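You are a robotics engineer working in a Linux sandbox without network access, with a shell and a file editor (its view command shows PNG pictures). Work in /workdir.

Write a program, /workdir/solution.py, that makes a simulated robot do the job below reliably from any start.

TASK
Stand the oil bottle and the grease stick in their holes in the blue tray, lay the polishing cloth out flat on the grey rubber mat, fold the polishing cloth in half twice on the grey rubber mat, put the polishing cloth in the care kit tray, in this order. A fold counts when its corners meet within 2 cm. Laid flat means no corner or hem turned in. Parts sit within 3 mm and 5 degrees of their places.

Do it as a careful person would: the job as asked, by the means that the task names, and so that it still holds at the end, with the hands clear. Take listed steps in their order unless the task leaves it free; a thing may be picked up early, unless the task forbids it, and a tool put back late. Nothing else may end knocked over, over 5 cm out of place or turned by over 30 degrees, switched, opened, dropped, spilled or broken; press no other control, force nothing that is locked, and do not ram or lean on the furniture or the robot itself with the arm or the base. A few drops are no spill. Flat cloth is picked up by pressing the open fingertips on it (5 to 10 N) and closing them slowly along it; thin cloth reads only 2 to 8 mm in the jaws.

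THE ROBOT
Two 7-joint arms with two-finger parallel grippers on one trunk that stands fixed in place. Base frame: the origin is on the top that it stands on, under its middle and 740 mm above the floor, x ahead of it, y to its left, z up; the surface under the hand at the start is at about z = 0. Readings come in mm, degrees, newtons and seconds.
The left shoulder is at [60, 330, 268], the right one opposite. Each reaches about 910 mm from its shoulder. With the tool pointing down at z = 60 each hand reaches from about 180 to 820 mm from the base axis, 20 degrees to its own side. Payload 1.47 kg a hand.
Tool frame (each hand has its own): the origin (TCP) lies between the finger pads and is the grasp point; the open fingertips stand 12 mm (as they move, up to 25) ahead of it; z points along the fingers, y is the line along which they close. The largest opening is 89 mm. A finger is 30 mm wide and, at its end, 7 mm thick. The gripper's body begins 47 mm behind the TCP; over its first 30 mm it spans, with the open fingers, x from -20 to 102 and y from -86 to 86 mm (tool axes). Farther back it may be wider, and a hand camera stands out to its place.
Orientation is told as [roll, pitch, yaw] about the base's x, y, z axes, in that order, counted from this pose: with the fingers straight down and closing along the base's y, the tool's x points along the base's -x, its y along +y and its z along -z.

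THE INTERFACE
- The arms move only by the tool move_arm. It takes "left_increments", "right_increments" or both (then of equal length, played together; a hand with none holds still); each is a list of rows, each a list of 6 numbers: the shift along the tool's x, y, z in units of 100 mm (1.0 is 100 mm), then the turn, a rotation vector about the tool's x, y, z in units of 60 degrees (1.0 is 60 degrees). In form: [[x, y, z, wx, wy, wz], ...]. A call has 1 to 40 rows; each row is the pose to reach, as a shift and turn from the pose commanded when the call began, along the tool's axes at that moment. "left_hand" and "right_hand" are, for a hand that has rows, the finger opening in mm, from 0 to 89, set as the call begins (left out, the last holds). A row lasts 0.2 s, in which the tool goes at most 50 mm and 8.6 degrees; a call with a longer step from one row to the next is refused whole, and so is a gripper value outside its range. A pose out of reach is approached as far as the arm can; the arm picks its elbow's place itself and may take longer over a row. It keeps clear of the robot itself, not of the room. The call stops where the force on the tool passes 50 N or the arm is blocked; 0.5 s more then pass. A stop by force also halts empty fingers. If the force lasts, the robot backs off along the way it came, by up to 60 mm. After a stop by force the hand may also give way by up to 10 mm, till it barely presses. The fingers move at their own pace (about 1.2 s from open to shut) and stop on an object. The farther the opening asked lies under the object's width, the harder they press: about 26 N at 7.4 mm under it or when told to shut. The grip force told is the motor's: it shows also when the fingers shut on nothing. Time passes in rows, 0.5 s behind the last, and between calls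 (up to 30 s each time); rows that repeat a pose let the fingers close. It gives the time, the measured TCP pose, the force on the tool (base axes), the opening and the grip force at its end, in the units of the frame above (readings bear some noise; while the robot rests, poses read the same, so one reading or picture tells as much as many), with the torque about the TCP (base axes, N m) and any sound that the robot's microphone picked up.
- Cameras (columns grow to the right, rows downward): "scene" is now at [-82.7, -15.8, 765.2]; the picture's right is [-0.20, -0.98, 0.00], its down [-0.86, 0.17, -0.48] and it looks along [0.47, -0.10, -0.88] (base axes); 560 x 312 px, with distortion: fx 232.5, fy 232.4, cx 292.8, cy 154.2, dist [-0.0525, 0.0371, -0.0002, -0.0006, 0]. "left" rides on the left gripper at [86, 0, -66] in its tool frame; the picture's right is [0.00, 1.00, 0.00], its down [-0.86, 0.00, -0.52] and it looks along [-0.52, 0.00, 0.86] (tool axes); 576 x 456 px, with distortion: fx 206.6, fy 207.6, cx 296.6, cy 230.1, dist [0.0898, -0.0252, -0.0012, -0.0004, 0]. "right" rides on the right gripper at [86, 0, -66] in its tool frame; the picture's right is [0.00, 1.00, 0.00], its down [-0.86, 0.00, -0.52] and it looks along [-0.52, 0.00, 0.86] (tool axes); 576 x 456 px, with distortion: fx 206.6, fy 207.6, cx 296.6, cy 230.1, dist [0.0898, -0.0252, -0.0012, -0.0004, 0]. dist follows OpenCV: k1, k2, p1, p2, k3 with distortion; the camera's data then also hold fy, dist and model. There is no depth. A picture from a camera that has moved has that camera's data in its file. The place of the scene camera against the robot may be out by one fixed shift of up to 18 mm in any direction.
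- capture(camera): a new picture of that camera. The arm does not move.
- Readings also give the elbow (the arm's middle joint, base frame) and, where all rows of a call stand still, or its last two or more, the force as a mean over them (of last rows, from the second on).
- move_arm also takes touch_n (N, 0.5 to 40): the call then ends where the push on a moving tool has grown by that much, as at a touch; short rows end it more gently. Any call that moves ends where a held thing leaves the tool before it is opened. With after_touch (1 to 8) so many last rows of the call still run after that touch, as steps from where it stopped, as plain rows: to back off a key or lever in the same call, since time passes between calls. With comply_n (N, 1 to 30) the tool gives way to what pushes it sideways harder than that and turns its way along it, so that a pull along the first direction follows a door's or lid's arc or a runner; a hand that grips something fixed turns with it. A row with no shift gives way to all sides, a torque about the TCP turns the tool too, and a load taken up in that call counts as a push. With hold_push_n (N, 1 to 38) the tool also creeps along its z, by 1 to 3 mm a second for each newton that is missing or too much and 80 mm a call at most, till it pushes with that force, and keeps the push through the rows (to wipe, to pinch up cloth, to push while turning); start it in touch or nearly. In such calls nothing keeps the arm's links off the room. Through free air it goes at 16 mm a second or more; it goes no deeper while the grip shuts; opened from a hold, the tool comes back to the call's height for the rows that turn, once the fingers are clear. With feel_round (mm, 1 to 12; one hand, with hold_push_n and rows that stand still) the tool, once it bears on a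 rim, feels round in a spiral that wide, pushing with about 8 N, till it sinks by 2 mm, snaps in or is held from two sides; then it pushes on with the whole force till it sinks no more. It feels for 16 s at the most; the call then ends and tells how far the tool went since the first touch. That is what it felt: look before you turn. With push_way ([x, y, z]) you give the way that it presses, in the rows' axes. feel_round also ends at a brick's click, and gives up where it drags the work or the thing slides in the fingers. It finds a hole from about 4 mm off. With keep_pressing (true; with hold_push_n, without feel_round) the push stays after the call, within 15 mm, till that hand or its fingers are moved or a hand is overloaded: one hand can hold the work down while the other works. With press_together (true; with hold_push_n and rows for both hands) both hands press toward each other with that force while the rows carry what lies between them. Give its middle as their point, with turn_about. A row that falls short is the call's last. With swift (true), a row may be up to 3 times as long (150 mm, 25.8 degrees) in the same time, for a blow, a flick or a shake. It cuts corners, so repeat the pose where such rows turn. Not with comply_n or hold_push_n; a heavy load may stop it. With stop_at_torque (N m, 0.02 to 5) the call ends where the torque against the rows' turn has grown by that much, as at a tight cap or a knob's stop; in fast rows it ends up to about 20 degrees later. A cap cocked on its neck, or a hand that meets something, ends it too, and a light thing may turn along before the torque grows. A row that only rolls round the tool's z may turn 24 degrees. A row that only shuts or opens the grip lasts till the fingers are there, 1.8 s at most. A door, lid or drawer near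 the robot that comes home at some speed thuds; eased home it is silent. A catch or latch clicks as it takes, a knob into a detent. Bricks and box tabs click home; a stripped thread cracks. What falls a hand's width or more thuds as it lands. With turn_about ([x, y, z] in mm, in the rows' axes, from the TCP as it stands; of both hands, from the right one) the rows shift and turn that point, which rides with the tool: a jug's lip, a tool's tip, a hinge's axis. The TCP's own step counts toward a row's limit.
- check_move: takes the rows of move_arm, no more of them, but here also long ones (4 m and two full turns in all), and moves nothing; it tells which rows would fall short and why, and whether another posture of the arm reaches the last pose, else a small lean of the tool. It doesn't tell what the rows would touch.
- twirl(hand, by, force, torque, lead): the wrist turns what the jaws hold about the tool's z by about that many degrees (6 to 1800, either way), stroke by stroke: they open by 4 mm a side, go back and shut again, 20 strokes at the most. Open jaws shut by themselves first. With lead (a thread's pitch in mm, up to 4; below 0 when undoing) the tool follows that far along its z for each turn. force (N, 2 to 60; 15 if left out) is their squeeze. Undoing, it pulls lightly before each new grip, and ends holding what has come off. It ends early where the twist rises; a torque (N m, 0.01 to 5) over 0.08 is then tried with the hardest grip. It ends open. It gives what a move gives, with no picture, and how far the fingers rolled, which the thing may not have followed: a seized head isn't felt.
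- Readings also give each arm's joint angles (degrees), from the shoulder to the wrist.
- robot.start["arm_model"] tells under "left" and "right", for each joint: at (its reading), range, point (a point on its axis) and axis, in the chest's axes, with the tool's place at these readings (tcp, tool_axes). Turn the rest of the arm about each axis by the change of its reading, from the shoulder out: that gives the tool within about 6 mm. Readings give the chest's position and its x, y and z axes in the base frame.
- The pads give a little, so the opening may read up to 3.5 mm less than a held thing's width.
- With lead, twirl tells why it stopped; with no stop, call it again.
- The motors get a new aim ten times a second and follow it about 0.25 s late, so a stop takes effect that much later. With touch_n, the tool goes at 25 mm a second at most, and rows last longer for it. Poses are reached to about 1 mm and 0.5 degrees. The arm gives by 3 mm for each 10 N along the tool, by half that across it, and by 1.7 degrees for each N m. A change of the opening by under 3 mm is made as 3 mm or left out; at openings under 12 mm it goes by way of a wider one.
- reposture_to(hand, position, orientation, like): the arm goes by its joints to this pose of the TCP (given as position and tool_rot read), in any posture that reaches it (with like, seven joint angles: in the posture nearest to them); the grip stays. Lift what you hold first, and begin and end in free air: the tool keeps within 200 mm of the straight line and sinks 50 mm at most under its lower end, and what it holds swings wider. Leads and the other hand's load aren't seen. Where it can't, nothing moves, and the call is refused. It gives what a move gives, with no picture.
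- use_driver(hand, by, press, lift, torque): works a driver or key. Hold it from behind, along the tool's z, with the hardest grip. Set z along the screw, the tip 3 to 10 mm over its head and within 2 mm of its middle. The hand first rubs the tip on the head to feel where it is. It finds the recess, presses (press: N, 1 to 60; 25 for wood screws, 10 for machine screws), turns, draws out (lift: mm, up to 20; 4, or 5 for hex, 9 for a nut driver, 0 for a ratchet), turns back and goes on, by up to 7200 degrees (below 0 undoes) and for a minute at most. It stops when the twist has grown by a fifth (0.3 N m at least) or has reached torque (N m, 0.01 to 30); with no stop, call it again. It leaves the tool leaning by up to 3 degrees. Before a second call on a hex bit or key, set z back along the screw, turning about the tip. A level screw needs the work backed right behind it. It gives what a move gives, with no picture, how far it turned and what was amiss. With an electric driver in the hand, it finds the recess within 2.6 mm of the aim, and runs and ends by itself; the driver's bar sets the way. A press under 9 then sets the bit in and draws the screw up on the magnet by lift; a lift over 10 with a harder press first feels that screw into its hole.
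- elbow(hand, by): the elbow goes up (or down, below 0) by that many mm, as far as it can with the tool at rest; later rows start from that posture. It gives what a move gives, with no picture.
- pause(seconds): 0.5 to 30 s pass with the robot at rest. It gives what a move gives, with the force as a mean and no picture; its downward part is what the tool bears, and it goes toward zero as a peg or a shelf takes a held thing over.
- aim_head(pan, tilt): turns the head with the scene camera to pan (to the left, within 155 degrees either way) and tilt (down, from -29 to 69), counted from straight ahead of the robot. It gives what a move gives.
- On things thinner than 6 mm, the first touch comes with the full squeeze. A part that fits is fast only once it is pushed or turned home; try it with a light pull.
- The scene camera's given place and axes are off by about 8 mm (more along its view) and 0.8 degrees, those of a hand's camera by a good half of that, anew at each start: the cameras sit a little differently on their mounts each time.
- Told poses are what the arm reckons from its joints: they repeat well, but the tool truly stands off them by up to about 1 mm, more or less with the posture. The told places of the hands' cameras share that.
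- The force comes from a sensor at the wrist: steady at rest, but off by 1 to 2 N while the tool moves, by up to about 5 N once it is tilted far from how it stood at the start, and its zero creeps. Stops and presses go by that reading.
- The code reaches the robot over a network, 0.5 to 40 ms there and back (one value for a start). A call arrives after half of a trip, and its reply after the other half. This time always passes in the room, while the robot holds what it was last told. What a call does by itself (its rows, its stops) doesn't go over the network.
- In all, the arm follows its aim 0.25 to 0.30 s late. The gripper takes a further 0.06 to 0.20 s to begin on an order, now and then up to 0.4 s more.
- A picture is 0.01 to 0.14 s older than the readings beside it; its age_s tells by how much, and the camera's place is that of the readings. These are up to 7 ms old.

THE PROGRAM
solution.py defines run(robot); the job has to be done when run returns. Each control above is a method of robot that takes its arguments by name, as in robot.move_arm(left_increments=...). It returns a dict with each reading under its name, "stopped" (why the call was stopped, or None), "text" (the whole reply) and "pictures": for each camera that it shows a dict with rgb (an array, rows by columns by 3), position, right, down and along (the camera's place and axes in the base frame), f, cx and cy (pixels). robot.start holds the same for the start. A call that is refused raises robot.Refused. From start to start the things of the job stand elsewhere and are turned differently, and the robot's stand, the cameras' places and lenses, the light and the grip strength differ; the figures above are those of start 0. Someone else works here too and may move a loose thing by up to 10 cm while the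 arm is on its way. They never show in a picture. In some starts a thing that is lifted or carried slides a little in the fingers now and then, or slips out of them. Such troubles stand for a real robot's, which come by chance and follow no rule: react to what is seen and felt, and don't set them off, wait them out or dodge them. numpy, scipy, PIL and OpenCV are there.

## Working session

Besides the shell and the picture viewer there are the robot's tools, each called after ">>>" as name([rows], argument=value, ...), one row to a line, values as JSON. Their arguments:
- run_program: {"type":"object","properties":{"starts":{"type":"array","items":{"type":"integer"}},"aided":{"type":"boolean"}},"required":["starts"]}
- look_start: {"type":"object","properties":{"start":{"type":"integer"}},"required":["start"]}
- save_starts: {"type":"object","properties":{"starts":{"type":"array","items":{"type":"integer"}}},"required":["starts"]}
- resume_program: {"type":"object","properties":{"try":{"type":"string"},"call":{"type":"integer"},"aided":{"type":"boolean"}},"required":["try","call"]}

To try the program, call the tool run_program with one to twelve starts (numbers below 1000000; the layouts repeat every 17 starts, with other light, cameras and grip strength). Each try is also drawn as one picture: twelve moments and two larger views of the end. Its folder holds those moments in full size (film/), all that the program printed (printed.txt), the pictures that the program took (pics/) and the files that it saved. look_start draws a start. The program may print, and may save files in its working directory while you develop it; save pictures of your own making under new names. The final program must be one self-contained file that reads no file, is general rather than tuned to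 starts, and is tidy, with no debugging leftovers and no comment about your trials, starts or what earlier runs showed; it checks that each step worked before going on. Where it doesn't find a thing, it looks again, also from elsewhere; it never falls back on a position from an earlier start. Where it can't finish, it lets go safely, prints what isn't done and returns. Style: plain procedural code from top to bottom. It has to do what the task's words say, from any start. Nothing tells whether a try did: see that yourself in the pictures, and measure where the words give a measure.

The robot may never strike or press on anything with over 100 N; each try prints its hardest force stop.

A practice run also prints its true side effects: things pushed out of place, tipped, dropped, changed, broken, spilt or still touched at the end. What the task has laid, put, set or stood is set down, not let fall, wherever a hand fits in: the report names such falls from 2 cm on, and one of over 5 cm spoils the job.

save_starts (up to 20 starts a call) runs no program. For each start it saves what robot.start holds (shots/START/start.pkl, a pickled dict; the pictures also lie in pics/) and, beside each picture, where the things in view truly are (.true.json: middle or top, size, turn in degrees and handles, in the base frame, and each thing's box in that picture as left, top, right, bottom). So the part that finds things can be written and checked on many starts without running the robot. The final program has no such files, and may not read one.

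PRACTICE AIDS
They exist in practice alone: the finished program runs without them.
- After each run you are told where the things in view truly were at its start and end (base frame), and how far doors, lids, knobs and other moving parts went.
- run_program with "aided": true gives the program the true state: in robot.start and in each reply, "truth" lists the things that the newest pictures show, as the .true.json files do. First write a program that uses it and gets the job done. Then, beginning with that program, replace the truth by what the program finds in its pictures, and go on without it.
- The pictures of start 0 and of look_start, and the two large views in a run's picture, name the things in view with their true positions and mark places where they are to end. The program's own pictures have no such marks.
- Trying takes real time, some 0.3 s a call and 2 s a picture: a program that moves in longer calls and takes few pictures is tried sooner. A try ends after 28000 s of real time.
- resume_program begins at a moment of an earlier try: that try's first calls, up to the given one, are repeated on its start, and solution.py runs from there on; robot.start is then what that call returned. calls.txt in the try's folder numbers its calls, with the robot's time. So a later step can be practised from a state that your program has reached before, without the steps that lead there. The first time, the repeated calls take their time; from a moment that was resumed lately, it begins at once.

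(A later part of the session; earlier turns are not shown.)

```bash
cd /workdir; cat src/p3_cloth.py
```

```text
# ---------------------------------------------------------------- pinching and carrying cloth

def fingertips(hand):
    p, R = pose_of(hand)
    return p + TIP * R[:, 2]


def yaw_now(hand):
    return yaw_and_lean(hand, *pose_of(hand))[0]


def tips_ahead(gap):
    return np.interp(gap, (0, 25, 40, 55, 70, 89), (24.6, 25.3, 24.4, 22.1, 18.8, 12.3))


def load_of(hand):
    """The force in N and the torque in N mm on a hand, in its tool's axes."""
    return np.array([reading(hand, "contact_force"), np.multiply(reading(hand, "torque"), 1000)]) @ pose_of(hand)[1]


def evening_roll(hand):
    """The roll that makes the two fingertips of a pressing hand bear alike. One that bears little slides over cloth."""
    force, torque = load_of(hand) - G["unloaded"][hand]
    gap = reading(hand, "finger_gap")
    moment = torque[0] + tips_ahead(gap) * force[1]
    return moment * (0.0012 + 0.8 / (gap / 2 + 3.5) ** 2)


def work_pressed(paths, gap=None, most=0.3):
    """Go on pressing, and take each hand from the first of its poses through the others."""
    rolls = {hand: turn((np.clip(evening_roll(hand), -most, most), 0, 0)) for hand in paths}
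    play({hand: [(p, R @ rolls[hand]) for p, R in poses[1:]] for hand, poses in paths.items()}, gap,
         {hand: poses[0] for hand, poses in paths.items()}, hold_push_n=PUSH)


def press_on(hands):
    """From just above the cloth, press on it with both fingertips of each hand."""
    G["unloaded"] = {hand: load_of(hand) for hand in hands}
    for _ in range(3):
        stay(hands, 6, hold_push_n=PUSH)
        if min(G["unloaded"][hand][0, 2] - load_of(hand)[0, 2] for hand in hands) > PUSH / 2:
            break
    else:
        raise RuntimeError("the fingertips met nothing to press on")
    for _ in range(3):
        if max(abs(evening_roll(hand)) for hand in hands) < 0.25:
            break
        work_pressed({hand: [pose_of(hand)] * 3 for hand in hands}, most=0.8)


def jaws_pose(hand, grip, depth, gap, z, stack=0):
    """Fingers astride an edge, with their tips at height z and the inner one a depth inside it, whatever the gap.

    The outer finger is held lower by the stack under the inner one.
    """
    edge, inward, yaw = grip
    tilt = leaning(inward, np.degrees(np.arctan2(stack, max(gap, 12) + 7)))
    pitched = (tool(yaw) @ turn((0, pitch, 0)) for pitch in sorted(range(-32, 33, 4), key=abs))
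    R = tilt @ min(pitched, key=lambda R: overreach(hand, at(edge + depth / 2 * inward, MAT_Z + TIP), R, 10))
    return at(edge + (depth - max(gap, 3) / 2) * inward, z) - tips_ahead(gap) * R[:, 2], R


def press_and_slide(grips, stances, above, stacks):
    """Come down on the cloth, and work the fingers through stances: each the inner one's depth, and the gap."""
    move({hand: [jaws_pose(hand, grip, *stances[0], ground_height(grip[0] + stances[0][0] * grip[1]) + above + rise, stacks[hand])
                 for rise in (45, 16, 0)] for hand, grip in grips.items()}, step=25, rest=2)
    press_on(grips)
    for before, after in itertools.pairwise(np.array(stances, float)):
        work_pressed({hand: [jaws_pose(hand, grip, *stance, 0, stacks[hand]) for stance in (before, (before + after) / 2, after)]
                      for hand, grip in grips.items()}, after[1])


def take_up(hands):
    """Lift what has been pinched a little. The arms spring back from pressing, and longer moves are true again."""
    G["holding"].update(dict.fromkeys(hands, 1.0))
    lifted = {hand: [shifted(hand, 14 * UP)] for hand in hands}
    try:
        move(lifted, rest=1)
    except RuntimeError:
        check_hold()
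        move(lifted, step=5, rest=1)


def hover_for_pinch(grips, stances=PINCH):
    travel({hand: jaws_pose(hand, grip, *stances[0], 90) for hand, grip in grips.items()}, grip=stances[0][1], rest=1, exact=False)


def on_one_level(picture, grip, depth, gap):
    """A grip on an edge that is still there, moved inward until its outer finger has no step to climb."""
    edge, inward, yaw = grip
    inside, outside = (colour(picture, "yellow", at(edge + np.outer(run, inward), MAT_Z)) for run in ((25, 35, 45), (-15, -22, -30)))
    if inside.max() < 0.5 or outside.min() > 0.5 and beyond_mat(edge) < -10:
        raise RuntimeError("the cloth is no longer where it was")
    for shift in range(0, 60, 3):
        finger = edge + (shift + depth - gap - 4) * inward + np.outer((-8, 8), way(bearing(inward) + 90))
        table = sum(colour(picture, name, at(finger - 8 * inward, 0)) for name in ("green", "yellow")) > 0.5
        if np.where(table | (beyond_mat(finger) < 0), ground_height(finger), -1).max() >= ground_height(edge + (shift + depth) * inward):
            return edge + shift * inward, inward, yaw
    raise RuntimeError("there is no room for a finger beside the cloth")


def close_on(grips, picture_of, above, stack=LAYER, stances=PINCH):
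    """Pinch the cloth at each hand's (edge, inward, yaw), if the pictures show its edge there."""
    level = {hand: on_one_level(picture_of[hand], grip, *stances[0]) for hand, grip in grips.items()}
    # A grip that has moved far inward has both of its fingers on the cloth.
    press_and_slide(level, stances, above, {hand: stack * (length(level[hand][0] - grips[hand][0]) < 13) for hand in grips})
    G["inward"].update({hand: bearing(inward) - yaw for hand, (_, inward, yaw) in grips.items()})
    take_up(grips)


def pinch_corners(grips, stack=LAYER, stances=PINCH):
    """Take a corner with each hand, after a close look at it."""
    hover_for_pinch(grips, stances)
    pictures = {hand: capture(hand) for hand in grips}
    for hand, (corner, inward, yaw) in grips.items():
        seen = tip_near(pictures[hand], corner, inward, 25)
        grips[hand] = (corner if seen is None else seen, inward, yaw)
    close_on(grips, pictures, 8, stack, stances)


def smooth(grips, stroke=SMOOTH):
    """Press the outer finger on the cloth just inside its edge, and draw it outward."""
    travel({hand: jaws_pose(hand, grip, *stroke[0], 58) for hand, grip in grips.items()}, grip=stroke[0][1], rest=1, exact=False)
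    press_and_slide(grips, stroke, 10, dict.fromkeys(grips, 0))
    move({hand: [shifted(hand, 60 * UP)] for hand in grips})


def grip_now(hand):
    """The edge that a hand holds, as it will lie when it is flat again."""
    inward = way(yaw_now(hand) + G["inward"][hand])
    return fingertips(hand)[:2] - (PINCH[-1][0] - 1.5) * inward, inward, yaw_now(hand)


def set_free(hands):
    """Let the held corners spring open, and smooth them down."""
    grips = {hand: grip_now(hand) for hand in hands}
    release(hands, 45)
    smooth(grips)


def poses_along(hand, tips, yaws):
    """Poses for the fingertips' way on from where they are; the wrist stops short of its travel's ends."""
    turns = [wrist_turn(hand, p, yaw) for p, yaw in zip([fingertips(hand), *tips], [yaw_now(hand), *yaws])]
    turns = np.clip(np.unwrap(turns, period=360)[1:], 10, 350)
    return [tip_pose(hand, tip, azimuth(hand, tip) + SIDE[hand] * turned) for tip, turned in zip(tips, turns)]


def way_along(profile, origin, body):
    return [at(origin + s * body, MAT_Z + z) for s, z in profile]


def hem_between(left, right):
    """A line between the hands: its middle, the bearing that it faces and its width."""
    return (left + right) / 2, wrap(bearing(left - right) - 90), length((left - right)[:2])


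def hem_ends(hand, middles, facings, width):
    return [middle + at(SIDE[hand] * width / 2 * way(facing + 90), 0) for middle, facing in zip(middles, facings)]


def hem_cost(middles, facing, width):
    """How awkward it is to carry a hem through these places; the arms must not come to cross."""
    ends = {hand: hem_ends(hand, middles, [facing] * len(middles), width) for hand in HANDS}
    cost = (facing / 15) ** 2 + 3 * max(abs(facing) - 60, 0)
    for hand in HANDS:
        strains = [strain(hand, tip) for tip in ends[hand]]
        cost += max(strains) + strains[-1] + 2 * max(10 - beyond_tray(ends[hand]).min(), 0)
    return cost


def carry_hem(middles, facing=None, width=None, step=30, **options):
    """Carry what both hands hold through these places. It turns and widens on the way to the first."""
    start, facing_now, width_now = hem_between(*map(fingertips, HANDS))
    turned = 0 if facing is None else wrap(facing - facing_now)
    shares = np.linspace(0, 1, int(abs(turned) / 15) + 2)[1:]
    middles = [start + share * (middles[0] - start) for share in shares] + list(middles[1:])
    turns = turned * np.r_[shares, np.ones(len(middles) - len(shares))]
    ends = {hand: hem_ends(hand, middles, facing_now + turns, width or width_now) for hand in HANDS}
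    return move({hand: poses_along(hand, ends[hand], yaw_now(hand) + turns) for hand in HANDS}, step=step, **options)


def plan_hem(ends, middles, facing):
    """The cost and the grips of taking a hem by its corners and carrying it through these places.

    The cloth's body lies to the left of the way from the first end to the second.
    """
    body = way(bearing(ends[1] - ends[0]) + 90)
    corners = dict(zip(HANDS, sorted(ends, key=lambda end: -end[1])))
    middle, facing_now, width = hem_between(*corners.values())
    width -= CLOTH - FLAT_WIDTH
    cost = hem_cost([at(middle + 30 * body, MAT_Z)], facing_now, width) + abs(facing - facing_now) / 10
    grips = {}
    for hand, corner in corners.items():
        outward = SIDE[hand] * way(facing_now + 90)
        inward, yaw = unit(body - outward), bearing(-outward - body)
        tips = [at(corner + 40 * inward, MAT_Z), *hem_ends(hand, middles, [facing] * len(middles), width)]
        yaws = yaw + np.r_[0, np.full(len(middles), facing - facing_now)]
        # The cameras go on the outside where they can.
        costs = [yaw_cost(hand, tips, yaws), yaw_cost(hand, tips, yaws + 180) + 20]
        grips[hand] = (corner, inward, yaw + 180 * np.argmin(costs))
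        pitch = np.degrees(length(jaws_pose(hand, grips[hand], *PINCH_FLAT[0], MAT_Z)[1][:2, 2]))
        cost += min(costs) + strain(hand, tips[0]) + 4 * pitch
    return cost + hem_cost(middles, facing, width), grips


def side_of(ends):
    """Whether the cloth's body lies ahead of this hem (1) or behind it (-1)."""
    return 1 if ends[0][1] > ends[1][1] else -1


def lift_hem(body, slack):
    """Peel the cloth off the table, rising toward its body so as not to drag it."""
    middle, _, width = hem_between(*map(fingertips, HANDS))
    carry_hem(way_along([(20, 45), (50, 130), (110, 320)], middle[:2], body), width=max(width - slack, min(width, APART)), step=40)


def stretch():
    """Draw the hands apart, in front of the robot, until the cloth between them is taut. Gives their distance."""
    middle = at(np.mean([G["shoulder"][hand] for hand in HANDS], 0)[:2] + (340, 0), 340)
    carry_hem([middle], 0, rest=2)
    if not carry_hem([middle], 0, 470, step=5, touch_n=3):
        raise RuntimeError("the cloth did not come taut")
    check_hold()
    return hem_between(*map(fingertips, HANDS))[2] - 8


def square_hands(side, width):
    """Turn each hand to suit a corner of the hem that they hold, with the cloth's body on this side of it."""
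    carry_hem([hem_between(*map(fingertips, HANDS))[0]], width=width - 12)
    move({hand: poses_along(hand, [fingertips(hand)], [bearing((side, -SIDE[hand])) - G["inward"][hand]]) for hand in HANDS})


# ---------------------------------------------------------------- laying the cloth out flat

def off_table(points):
    spots = at(points, 0)
    table = colour(G["survey"], "green", spots) + colour(G["survey"], "yellow", spots) > 0.5
    return np.where(table | (beyond_mat(points) < 0), 0, 60) + np.maximum(70 - beyond_tray(points), 0)


def pinch_edge(picture, outline):
    """Take the cloth by its edge, best a hand's width along a hem from a flat corner."""
    inward, unlikely = inward_of(outline, 20), np.full(len(outline), 40.0)
    for tip, sign, run in itertools.product(tips_of(picture, outline), (1, -1), range(80, 130)):
        k = (tip["index"] + sign * run) % len(outline)
        unlikely[k] = min(unlikely[k], tip["fault"] + 3 * max(run - length(outline[k] - tip["place"]), 0) + abs(run - 105) / 5)
    unlikely += np.abs(bends(outline)) / 5 + G["dice"].uniform(0, 6, len(outline))

    def grip(hand, k, slant):
        closing = way(bearing(inward[k]) + slant)
        return outline[k], closing, best_yaw(hand, [at(outline[k], 0)], [bearing(closing) + 90])

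    def cost(choice):
        hand, k, _ = choice
        tip = at(outline[k] + 30 * inward[k], MAT_Z)
        return (unlikely[k] + 1.5 * strain(hand, tip) + yaw_cost(hand, [tip], [grip(*choice)[2]])
                + off_table(outline[[k]] - 15 * inward[k])[0] / 2 - 4 * SIDE[hand])
    hand, k, slant = min(itertools.product(HANDS, range(0, len(outline), 10), (-28, 28)), key=cost)
    grips = {hand: grip(hand, k, slant)}
    hover_for_pinch(grips)
    close_on(grips, {hand: capture(hand)}, 20)


def pinch_top(outline):
    """Take only the top layer of folded cloth, off its middle."""
    box = box_of(outline)
    spot = box.mean(0) + G["dice"].choice((-1, 1), 2) * (0.22, 0.1) @ (box[1:3] - box[:2])
    hand, along = min(HANDS, key=lambda hand: strain(hand, at(spot, MAT_Z))), bearing(box[1] - box[0])
    grips = {hand: (spot - 15 * way(along), way(along), 0, best_yaw(hand, [at(spot, 0)], [along]) - along)}
    travel({hand: ridge_pose(grips[hand], RIDGE_GAPS[0], 70)}, grip=RIDGE_GAPS[0])
    press_down(grips, RIDGE_GAPS[0], 20)
    close_ridge(grips)
    take_up(grips)


def drag_out(hand):
    """Let the cloth hang from one hand and trail it out, so that a corner comes to lie at its far end."""
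    def cost(choice):
        end, body = choice[0], way(SIDE[hand] * choice[1])
        tails = end + np.outer((0, 250, 350, 450), body)
        return (sum(strain(hand, tip) for tip in way_along(DRAG[::3], end, body)) + off_table(tails).sum()
                + sum(strain(OTHER[hand], at(tail, MAT_Z)) for tail in tails[1:])
                + abs(choice[1] + 90) / 5 + length(tails[2] - G["mat"][0]) / 20)
    end, angle = min(itertools.product(grid(G["mat"][0], 240, 40).reshape(-1, 2), range(-135, -44, 15)), key=cost)
    body = way(SIDE[hand] * angle)
    tips = [at(fingertips(hand), 300)] + way_along(DRAG, end, body)
    move({hand: [tip_pose(hand, tips[0], yaw_now(hand))]
          + [tip_pose(hand, tip, azimuth(hand, tip) + SIDE[hand] * 150) for tip in tips[1:]]}, step=35)
    return end + 300 * body


def pinch_tip(hand, near, score):
    """Look at the cloth about a place and take the tip that scores best. The other hand lets go if it is in the way."""
    picture, outline = look_at_cloth(hand, near, 240)
    tips = [] if outline is None else tips_of(picture, outline)
    if not tips:
        raise RuntimeError("no corner of the cloth was seen")
    free = [tip for tip in tips if length(tip["place"] + 30 * tip["inward"] - fingertips(OTHER[hand])[:2]) > APART - 25]
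    if not free:
        release([OTHER[hand]], 50)
    best = max(free or tips, key=lambda tip: score(tip["place"]) - min(tip["fault"], 30))
    corner, inward = best["place"], best["inward"]
    pinch_corners({hand: (corner, inward, best_yaw(hand, [at(corner + 30 * inward, 0)], [bearing(inward) + 90]))})
    return inward


def trail_out(width):
    """Lay what hangs between the hands toward the robot, with its lowest tip on the mat."""
    def cost(choice):
        end, facing = choice
        lowest = end + np.outer((200, 310), way(facing))
        return (hem_cost(way_along(TRAIL[::3], end, way(facing)), facing, width)
                + off_table(lowest).sum() + np.clip(beyond_mat(lowest) + 40, 0, 60).sum() / 3
                + sum(strain(hand, at(lowest[1], MAT_Z)) for hand in HANDS))
    end, facing = min(itertools.product(grid(G["mat"][0], 240, 40).reshape(-1, 2), range(-60, 61, 20)), key=cost)
    carry_hem(way_along(TRAIL, end, way(facing)), facing, width)
    return end, way(facing)


def plan_lay(side, width):
    """The cost, way and facing of the best lay on the mat, with the body ahead of the hem (1) or behind it (-1)."""
    middle, angle = G["mat"]
    plans = []
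    for facing, shift, lay in itertools.product(wrap(angle + np.arange(0, 360, 90)), (-25, 0, 25), LAYS):
        end = middle + shift * way(angle) - side * (width / 2 - 8) * way(facing)
        middles = way_along(lay, end, side * way(facing))
        plans.append((hem_cost(middles[::3], facing, width) + abs(shift) / 3 - lay[0][0] / 4, middles, facing))
    return min(plans, key=lambda plan: plan[0])


def lay_flat(side, width):
    _, middles, facing = plan_lay(side, width)
    carry_hem(middles[:1], facing, width, rest=3)
    carry_hem(middles[1:], facing, width)
    G["cloth"], G["last hem"] = G["mat"][0], middles[-1][:2]
    set_free(HANDS)


def shake_out(picture, outline):
    """From any heap, get to two neighbouring corners: what hangs lowest is a corner."""
    folded = 0.8 * area(box_of(outline)) < area(outline) < 0.62 * CLOTH ** 2 and beyond_mat(outline).max() < 30
    if folded:
        pinch_top(outline)
    else:
        pinch_edge(picture, outline)
    G["cloth"] = None
    for _ in range(6):
        if len(G["holding"]) == 1:
            older, = G["holding"]
            tail, held = drag_out(older), fingertips(older)[:2]
            pinch_tip(OTHER[older], tail, lambda tip: length(tip - held))
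            if older in G["holding"]:
                lift_hem(np.zeros(2), 30)
                width = stretch()
            continue
        end, body = trail_out(width)
        held = fingertips(OTHER[older])[:2]
        release([older], 50)
        inward = pinch_tip(older, end + 170 * body, lambda tip: (tip - end) @ body - max(270 - length(tip - held), 0))
        older = OTHER[older]
        if older in G["holding"]:
            ahead = way(hem_between(*map(fingertips, HANDS))[1])
            side = np.sign(inward @ ahead)
            lift_hem(side * ahead, 30)
            width = stretch()
            if 240 < width < 320:
                square_hands(side, width)
                return lay_flat(side, stretch())
    raise RuntimeError("no two neighbouring corners were found")


def plan_relay(picture, outline):
    """The grips and the side of the best hem that looks whole and flat, or None.

    A hem that is turned in looks much the same, and stays so in the fingers: the one held last has to wait its turn.
    """
    plans = []
    for a, b in itertools.permutations(tips_of(picture, outline), 2):
        ends = np.array([a["place"], b["place"]])
        edge = np.roll(outline, -a["index"], 0)[:(b["index"] - a["index"]) % len(outline)]
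        crooked = np.abs(local(edge, ends[0], bearing(ends[1] - ends[0]))[:, 1]).max()
        short = abs(length(ends[1] - ends[0]) - CLOTH)
        if short < 35 and crooked < 25 and max(a["fault"], b["fault"]) < 25 and abs(ends[1, 1] - ends[0, 1]) > 110:
            side = side_of(ends)
            _, middles, facing = plan_lay(side, FLAT_WIDTH)
            cost, grips = plan_hem(ends, middles[::3], facing)
            cost += 250 * (G["last hem"] is not None and length(ends.mean(0) - G["last hem"]) < 90)
            plans.append((cost / 4 + short + crooked + a["fault"] + b["fault"] + G["dice"].uniform(0, 8), grips, side))
    if plans:
        travel({})
    for _, grips, side in sorted(plans, key=lambda plan: plan[0]):
        if in_reach({hand: [jaws_pose(hand, grip, *PINCH_FLAT[0], z) for z in (CLEAR, MAT_Z)] for hand, grip in grips.items()}):
            return grips, side
    return None


def lay_again(grips, side):
    pinch_corners(grips, 0, PINCH_FLAT)
    lift_hem(side * way(hem_between(*map(fingertips, HANDS))[1]), 5)
    lay_flat(side, stretch())


def smooth_corner(corner, inward):
    """Look closely at a corner from the side, and stroke it out if it is bent. True if it then lies flat."""
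    def cost(choice):
        return strain(choice[0], spot) + yaw_cost(choice[0], [spot], [choice[1]])
    spot = at(corner + 30 * inward, MAT_Z)
    hand, yaw = choice = min(itertools.product(HANDS, bearing(inward) + np.array([-90, 90])), key=cost)
    if cost(choice) > 50:
        return corner_seen(look_down(hand, corner + 60 * inward, 240), corner, inward)[1] < 15
    for stroke in (SMOOTH, SMOOTH_LONG, SMOOTH, None):
        travel({hand: tip_pose(hand, at(corner + 15 * inward - 20 * way(yaw), 80), yaw)}, grip=89, exact=False)
        corner, fault = corner_seen(capture(hand), corner, inward)
        if fault < 6 or stroke is None:
            return fault < 10
        smooth({hand: (corner, inward, yaw)}, stroke)


def lies_spread(corners):
    return corners is not None and np.abs(sides_of(corners) - CLOTH - 3).max() < 12 and beyond_mat(corners).max() < 10


def flatten():
    relays = 0
    for _ in range(10):
        picture, outline = find_cloth()
        corners = corners_of(outline)
        if lies_spread(corners):
            if all(smooth_corner(corner, unit(corners.mean(0) - corner)) for corner in corners):
                G["folds"] = 0
                return
            picture, outline = find_cloth()
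        plan = relays < 3 and area(outline) > 0.6 * CLOTH ** 2 and plan_relay(picture, outline)
        relays = relays + 1 if plan else 0
        if plan:
            lay_again(*plan)
        else:
            shake_out(picture, outline)
    raise RuntimeError("the cloth would not lie flat")
```

```bash
cd /workdir; cat src/p4_fold.py src/p5_run.py
```

```text
# ---------------------------------------------------------------- lifting the cloth by a fold line
# The fingers pinch up a ridge at each end of the line. Both halves then hang from it and are trailed down together.

def ridge_pose(grip, gap, z):
    """Fingers astride a fold line, with the outer edges of their tips at its end. A pitch lifts the inner edges."""
    end, inward, pitch, flip = grip
    tilt = leaning(inward, pitch)
    R = tilt @ tool(bearing(inward) + flip)
    return at(end, z + 30 * max(-way(pitch)[1], 0)) + 15 * tilt @ at(inward, 0) - tips_ahead(gap) * R[:, 2], R


def stations_of(middle, turned, lay, end, body, roll):
    """The places and turns of a held fold line's middle, from the pinch to the end of the lay."""
    places = way_along(lay, end, body)
    if roll:
        places[-1][2] = MAT_Z + 4 + 25 * way(roll)[1]
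    top = at(middle, places[0][2])
    turns = [leaning(body, share * roll) @ turn(share * turned * UP) for share in (0.33, 0.67, 1)]
    return ([(at(middle, MAT_Z), np.eye(3)), (top, np.eye(3))]
            + [(top + share * (places[0] - top), T) for share, T in zip((0.33, 0.67), turns)]
            + [(place, turns[-1]) for place in places])


def course_of(pose, stations):
    return [(place + T @ (pose[0] - stations[0][0]), T @ pose[1]) for place, T in stations]


def course_cost(hand, course):
    """How far poses are out of reach, or too near the last joint's ends or what the hand must not touch."""
    tips = [p + TIP * R[:, 2] for p, R in course]
    yaws = [bearing(-R[:, 0]) for _, R in course]
    return 3 * max(overreach(hand, *pose, 20) for pose in course) + max(nearness(hand, tip) for tip in tips) + yaw_cost(hand, tips, yaws)


def arms_crowding(poses):
    """By how much one hand's wrist comes too near the other arm, seen from above."""
    wrists = {hand: (p - 247 * R[:, 2])[:2] for hand, (p, R) in poses.items()}
    arms = {hand: np.linspace(G["shoulder"][hand][:2], wrists[hand], 12) for hand in HANDS}
    return max(190 - min(length(arms[hand] - wrists[OTHER[hand]]).min() for hand in HANDS), 0)


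def pitches_for(inward, loose):
    """The pitches that suit a fold line's end: on one layer, at loose hems, or on the crease of a fold."""
    return (0, -14, 14) if loose is None else (20,) if inward @ loose < 0 else (8,)


def ridge_grips(ends, loose, stations=None):
    """The cost, grips and courses of the best way to pinch a fold line's ends and take it through these stations.

    Where the cloth is folded already, loose points from its crease to its hems.
    """
    grips, courses, total = {}, {}, 0
    for hand, end in ends.items():
        options, inward = [], unit(ends[OTHER[hand]] - end)
        for pitch, flip in itertools.product(pitches_for(inward, loose), FLIPS[1 if loose is None else 2]):
            pose = ridge_pose((end, inward, pitch, flip), 0, MAT_Z)
            course = course_of(pose, stations) if stations else [pose]
            options.append((course_cost(hand, course) + abs(pitch) + flip / 10, (end, inward, pitch, flip), course))
        cost, grips[hand], courses[hand] = min(options, key=lambda option: option[0])
        total += cost
    return total + max(arms_crowding(dict(zip(courses, poses))) for poses in zip(*courses.values())), grips, courses


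def sequel_cost(layers, middle, body):
    """How badly it suits the next step that a fold lies at middle, with its hems toward body."""
    if layers == 2:
        return abs(wrap(bearing(body) - bearing(-way_into_bay()))) / 3
    lines = [{hand: middle + a * SIDE[hand] * CLOTH / 4 * body for hand in HANDS} for a in (-1, 1)]
    return min(ridge_grips(ends, body)[0] + (hem_between(*ends.values())[1] / 12) ** 2 for ends in lines)


def plan_fold(lines, layers):
    """The best grips on one of these fold lines, and the stations of a lay that leaves the cloth well on the mat."""
    loose = None if layers == 1 else G["body"]
    choices = [dict(zip(HANDS, ends)) for line in lines for ends in (line, line[::-1])]
    choices = sorted(choices, key=lambda ends: ridge_grips(ends, loose)[0])[:2]
    places = []
    for facing, side, shift in itertools.product(range(-90, 91, 15), (1, -1), grid((0, 0), 90, 30).reshape(-1, 2)):
        body, across = side * way(facing), way(facing + 90)
        middle = G["mat"][0] + shift @ [body, across]
        margin = -beyond_mat([middle + (a * body + b * across * 2 / layers) * CLOTH / 4 for a in (-1, 1) for b in (-1, 1)]).max()
        if margin > 0:
            places.append((1.5 * max(20 - margin, 0) + length(shift) / 20 + sequel_cost(layers, middle, body), facing, middle, body))
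    plans = []
    for (cost, facing, middle, body), ends in itertools.product(sorted(places, key=lambda place: place[0])[:150], choices):
        centre, facing_now, _ = hem_between(*ends.values())
        for roll, lay in itertools.product(ROLLS[layers], FOLD_LAYS):
            stations = stations_of(centre, wrap(facing - facing_now), lay, middle - (CLOTH / 4 - 25) * body, body, roll)
            awkward, grips, courses = ridge_grips(ends, loose, stations)
            hem = stations[4][0][:2] + np.outer((-1, 0, 1), way(facing + 90)) * CLOTH / 2 / layers
            awkward += 3 * max(30 - beyond_tray(hem).min(), 0) + abs(wrap(facing - facing_now)) / 10
            plans.append((cost + awkward - roll - lay[0][0] / 3, courses, grips, stations, middle, body))
    plans.sort(key=lambda plan: plan[0])
    return next((plan for plan in plans[:60] if in_reach(plan[1])), plans[0])[2:]


def hover_over(grips, gap):
    """Bring the hands over their grips from outside, so that they cannot meet on the way."""
    travel({hand: ridge_pose((grip[0] - 40 * grip[1], *grip[1:]), gap, 110) for hand, grip in grips.items()}, grip=gap, exact=False)
    move({hand: [ridge_pose(grip, gap, 42)] for hand, grip in grips.items()}, rest=1)


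def hem_ahead(hand, grip, gap):
    """How far inward from a grip the cloth begins, on the worse of the two fingers' sides."""
    end, inward = grip[:2]
    steps = np.arange(-30, 30, 0.25)
    asides = np.outer((-1, 1), (gap / 2 - 7, gap / 2 + 14))[..., None, None] * way(bearing(inward) + 90)
    yellow = colour(capture(hand), "yellow", at(end + steps[:, None] * inward + asides, MAT_Z + LAYER)) > 0.5
    if yellow[..., 0].any() or not yellow.any(-1).all():
        raise RuntimeError("the cloth is no longer where it was")
    return steps[yellow.argmax(-1)].mean(1).max()


def slid(grip, by, pitch=None):
    end, inward, own_pitch, flip = grip
    return end + by * inward, inward, own_pitch if pitch is None else pitch, flip


def press_down(grips, gap, above=10):
    move({hand: [ridge_pose(grip, gap, above + rise) for rise in (12, 0)] for hand, grip in grips.items()}, step=15, rest=2)
    press_on(grips)


def shift_pressed(grips, goals, gaps, shares):
    """While the fingers press on the cloth, take them from one set of grips and one gap to another."""
    paths = {}
    for hand, grip in grips.items():
        by, pitch = (goals[hand][0] - grip[0]) @ grip[1], goals[hand][2] - grip[2]
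        paths[hand] = [ridge_pose(slid(grip, share * by, grip[2] + share * pitch), gaps[0] + share * (gaps[1] - gaps[0]), 0)
                       for share in (0, *shares)]
    work_pressed(paths, gaps[1] if gaps[1] != gaps[0] else None)
    return goals


def close_ridge(grips):
    for gaps in itertools.pairwise(RIDGE_GAPS):
        shift_pressed(grips, grips, gaps, (0.5, 1))


def bare_lower_hem(grips, hand, gap):
    """Draw the upper hem back with flat fingertips, and rock them over onto the hem below.

    Fingers that close on the upper layer alone only drag it over the lower one.
    """
    pitch = grips[hand][2]
    grips = {**grips, hand: slid(grips[hand], hem_ahead(hand, grips[hand], gap) - 13, 0)}
    press_down(grips, gap)
    grips = shift_pressed(grips, {**grips, hand: slid(grips[hand], 14)}, (gap, gap), (0.25, 0.5, 0.75, 1, 1))
    more = hem_ahead(hand, grips[hand], gap) + 2
    if more > 14:
        raise RuntimeError("the hems do not lie together")
    grips = shift_pressed(grips, {**grips, hand: slid(grips[hand], more)}, (gap, gap), (0.5, 1))
    return shift_pressed(grips, {**grips, hand: slid(grips[hand], 0, pitch)}, (gap, gap), (0.3, 0.6, 1, 1, 1))


def lay_down(grips, stations):
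    """Take the pinched fold line, a little slack, through a lay's stations. Let it go and draw the fingers out."""
    courses = {hand: course_of((pose_of(hand)[0] + at(grip[1], 0), ridge_pose(grip, 0, 0)[1]), stations) for hand, grip in grips.items()}
    take_up(grips)
    move({hand: course[1:5] for hand, course in courses.items()}, step=30, rest=2)
    move({hand: course[5:] for hand, course in courses.items()}, step=25, rest=1)
    release(grips, 36)
    away = {hand: shifted(hand, -50 * pose_of(hand)[1][:, 2]) for hand in grips}
    move({hand: [pose, (at(pose[0], CLEAR), tool(yaw_now(hand)))] for hand, pose in away.items()}, exact=False)


def lying_as(outline, size):
    """The cloth's corners. It has to lie as a rectangle of this size."""
    corners = corners_of(outline)
    if corners is None or np.abs(np.sort(sides_of(corners)) - np.repeat(size, 2) - 4).max() > 18:
        G["folds"] = None
        raise RuntimeError("the cloth does not lie as it should")
    return corners


def edge_middle(corners, outline, direction):
    """The middle of the cloth's side that faces a direction, and the way inward from it."""
    middles = (corners + np.roll(corners, -1, 0)) / 2
    middle = middles[np.argmax(middles @ direction)]
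    inward = unit(corners.mean(0) - middle)
    depth, aside = local(outline, middle, bearing(inward)).T
    return middle + np.median(depth[(np.abs(aside) < 35) & (depth < 50)]) * inward, inward


def fold(layers):
    """Fold the cloth in half, from one layer or from two."""
    _, outline = find_cloth()
    corners = lying_as(outline, (CLOTH / layers, CLOTH))
    directions = unit(np.diff(corners[:3], axis=0)) if layers == 1 else [G["body"]]
    lines = [[edge_middle(corners, outline, a * direction)[0] for a in (1, -1)] for direction in directions]
    grips, stations, middle, body = plan_fold(lines, layers)
    hover_over(grips, RIDGE_GAPS[0])
    if layers == 1:
        grips = {hand: slid(grip, hem_ahead(hand, grip, RIDGE_GAPS[0]) + 7) for hand, grip in grips.items()}
        press_down(grips, RIDGE_GAPS[0])
    else:
        loose = max(HANDS, key=lambda hand: grips[hand][0] @ G["body"])
        grips = bare_lower_hem({**grips, OTHER[loose]: slid(grips[OTHER[loose]], 9)}, loose, RIDGE_GAPS[0])
    G["folds"] = None
    close_ridge(grips)
    lay_down(grips, stations)
    G["loose"] = None if layers == 1 else unit((stations[-1][1] @ at(G["body"], 0))[:2])
    G["cloth"], G["body"], G["folds"] = middle, body, layers


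# ---------------------------------------------------------------- putting the cloth in the tray

def bay_middle():
    return G["tray"][0] + BAY_OFFSET * way(G["tray"][1])


def way_into_bay():
    """The direction from the mat into the bay, square to one of its low walls."""
    return max((way(G["tray"][1] + angle) for angle in (90, 180, 270)), key=lambda entry: entry @ (bay_middle() - G["mat"][0]))


def draw_into_bay(edge, inward):
    """Take the folded cloth by the middle of its last fold, and draw it low over the tray's wall."""
    entry = way_into_bay()
    end = bay_middle() + (104 - PINCH_FOLDED[-1][0]) * entry
    tips = [at(edge + 20 * inward, 40), *way_along([step for step in INTO_BAY if step[0] <= max((end - edge) @ entry, 0)], end, -entry)]
    turns = np.r_[0, np.full(len(tips) - 1, wrap(bearing(-entry) - bearing(inward)))]
    grips = {"left": (edge, inward, best_yaw("left", tips, bearing(inward) + 90 + turns))}
    hover_for_pinch(grips, PINCH_FOLDED)
    close_on(grips, {"left": capture("left")}, 16, 4 * LAYER, PINCH_FOLDED)
    G["body"] = unit(inward - entry)
    move({"left": poses_along("left", tips, yaw_now("left") + turns)}, step=20, rest=1)
    release(["left"], 45)
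    move({"left": [shifted("left", 70 * UP)]})
    G["cloth"], G["body"] = bay_middle(), -entry


def wipe_top_layer(corners):
    """Stroke the top layer toward the hems at the loose corners: it will creep back as it goes over the tray's wall."""
    edge = corners[np.argmax(corners @ (G["body"] + G["loose"]))] - 35 * G["loose"]
    spot = at(edge - 60 * G["body"], MAT_Z)
    hand, yaw = min(itertools.product(HANDS, bearing(G["body"]) + np.array([-90, 90])),
                    key=lambda choice: strain(choice[0], spot) + yaw_cost(choice[0], [spot], [choice[1]]))
    smooth({hand: (edge, -G["body"], yaw)}, WIPE)
    G["loose"] = None


def in_bay(outline):
    return np.abs(local(outline, bay_middle(), G["tray"][1])).max() < BAY / 2 + 6


def stow_cloth():
    for _ in range(3):
        find_tray()
        _, outline = find_cloth()
        if in_bay(outline) and 0.2 < area(outline) / CLOTH ** 2 < 0.33:
            return
        corners = lying_as(outline, (CLOTH / 2, CLOTH / 2))
        if G["loose"] is not None:
            wipe_top_layer(corners)
        draw_into_bay(*edge_middle(corners, outline, -G["body"]))
    raise RuntimeError("the cloth did not come to lie in the tray")


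# ---------------------------------------------------------------- the job

def begin(robot):
    cameras = HANDS + ("scene",)
    G.update({"robot": robot, "reading": robot.start, "holding": {}, "stowed": {}, "tray": None, "hole end": None,
              "cloth": None, "last hem": None, "inward": {}, "folds": None, "dice": np.random.default_rng(0),
              "mount": {c: np.zeros(6) for c in cameras}, "gain": {c: np.ones(3) for c in cameras},
              "shoulder": {h: np.add(robot.start["chest position"], robot.start["arm_model"][h]["point"][1]) for h in HANDS}})


def see_to_cloth():
    """Go on from as many folds as the cloth is known to have."""
    if G["folds"] is None:
        flatten()
    if G["folds"] == 0:
        fold(1)
    if G["folds"] == 1:
        fold(2)
    stow_cloth()


def worked(tries, step, *arguments):
    for _ in range(tries):
        try:
            step(*arguments)
            return True
        except RuntimeError as trouble:
            print("Trouble:", trouble)
            let_go()
    return False


def run(robot):
    begin(robot)
    steps = [("finding the mat", 3, find_mat), *(("standing the %s in its hole" % name, 6, stow_part, name) for name in PARTS),
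             ("flattening, folding and stowing the cloth", 20, see_to_cloth)]
    for k, (_, *step) in enumerate(steps):
        if not worked(*step):
            print("Not done:", "; ".join(step[0] for step in steps[k:]))
            break
    worked(2, travel, {})
```

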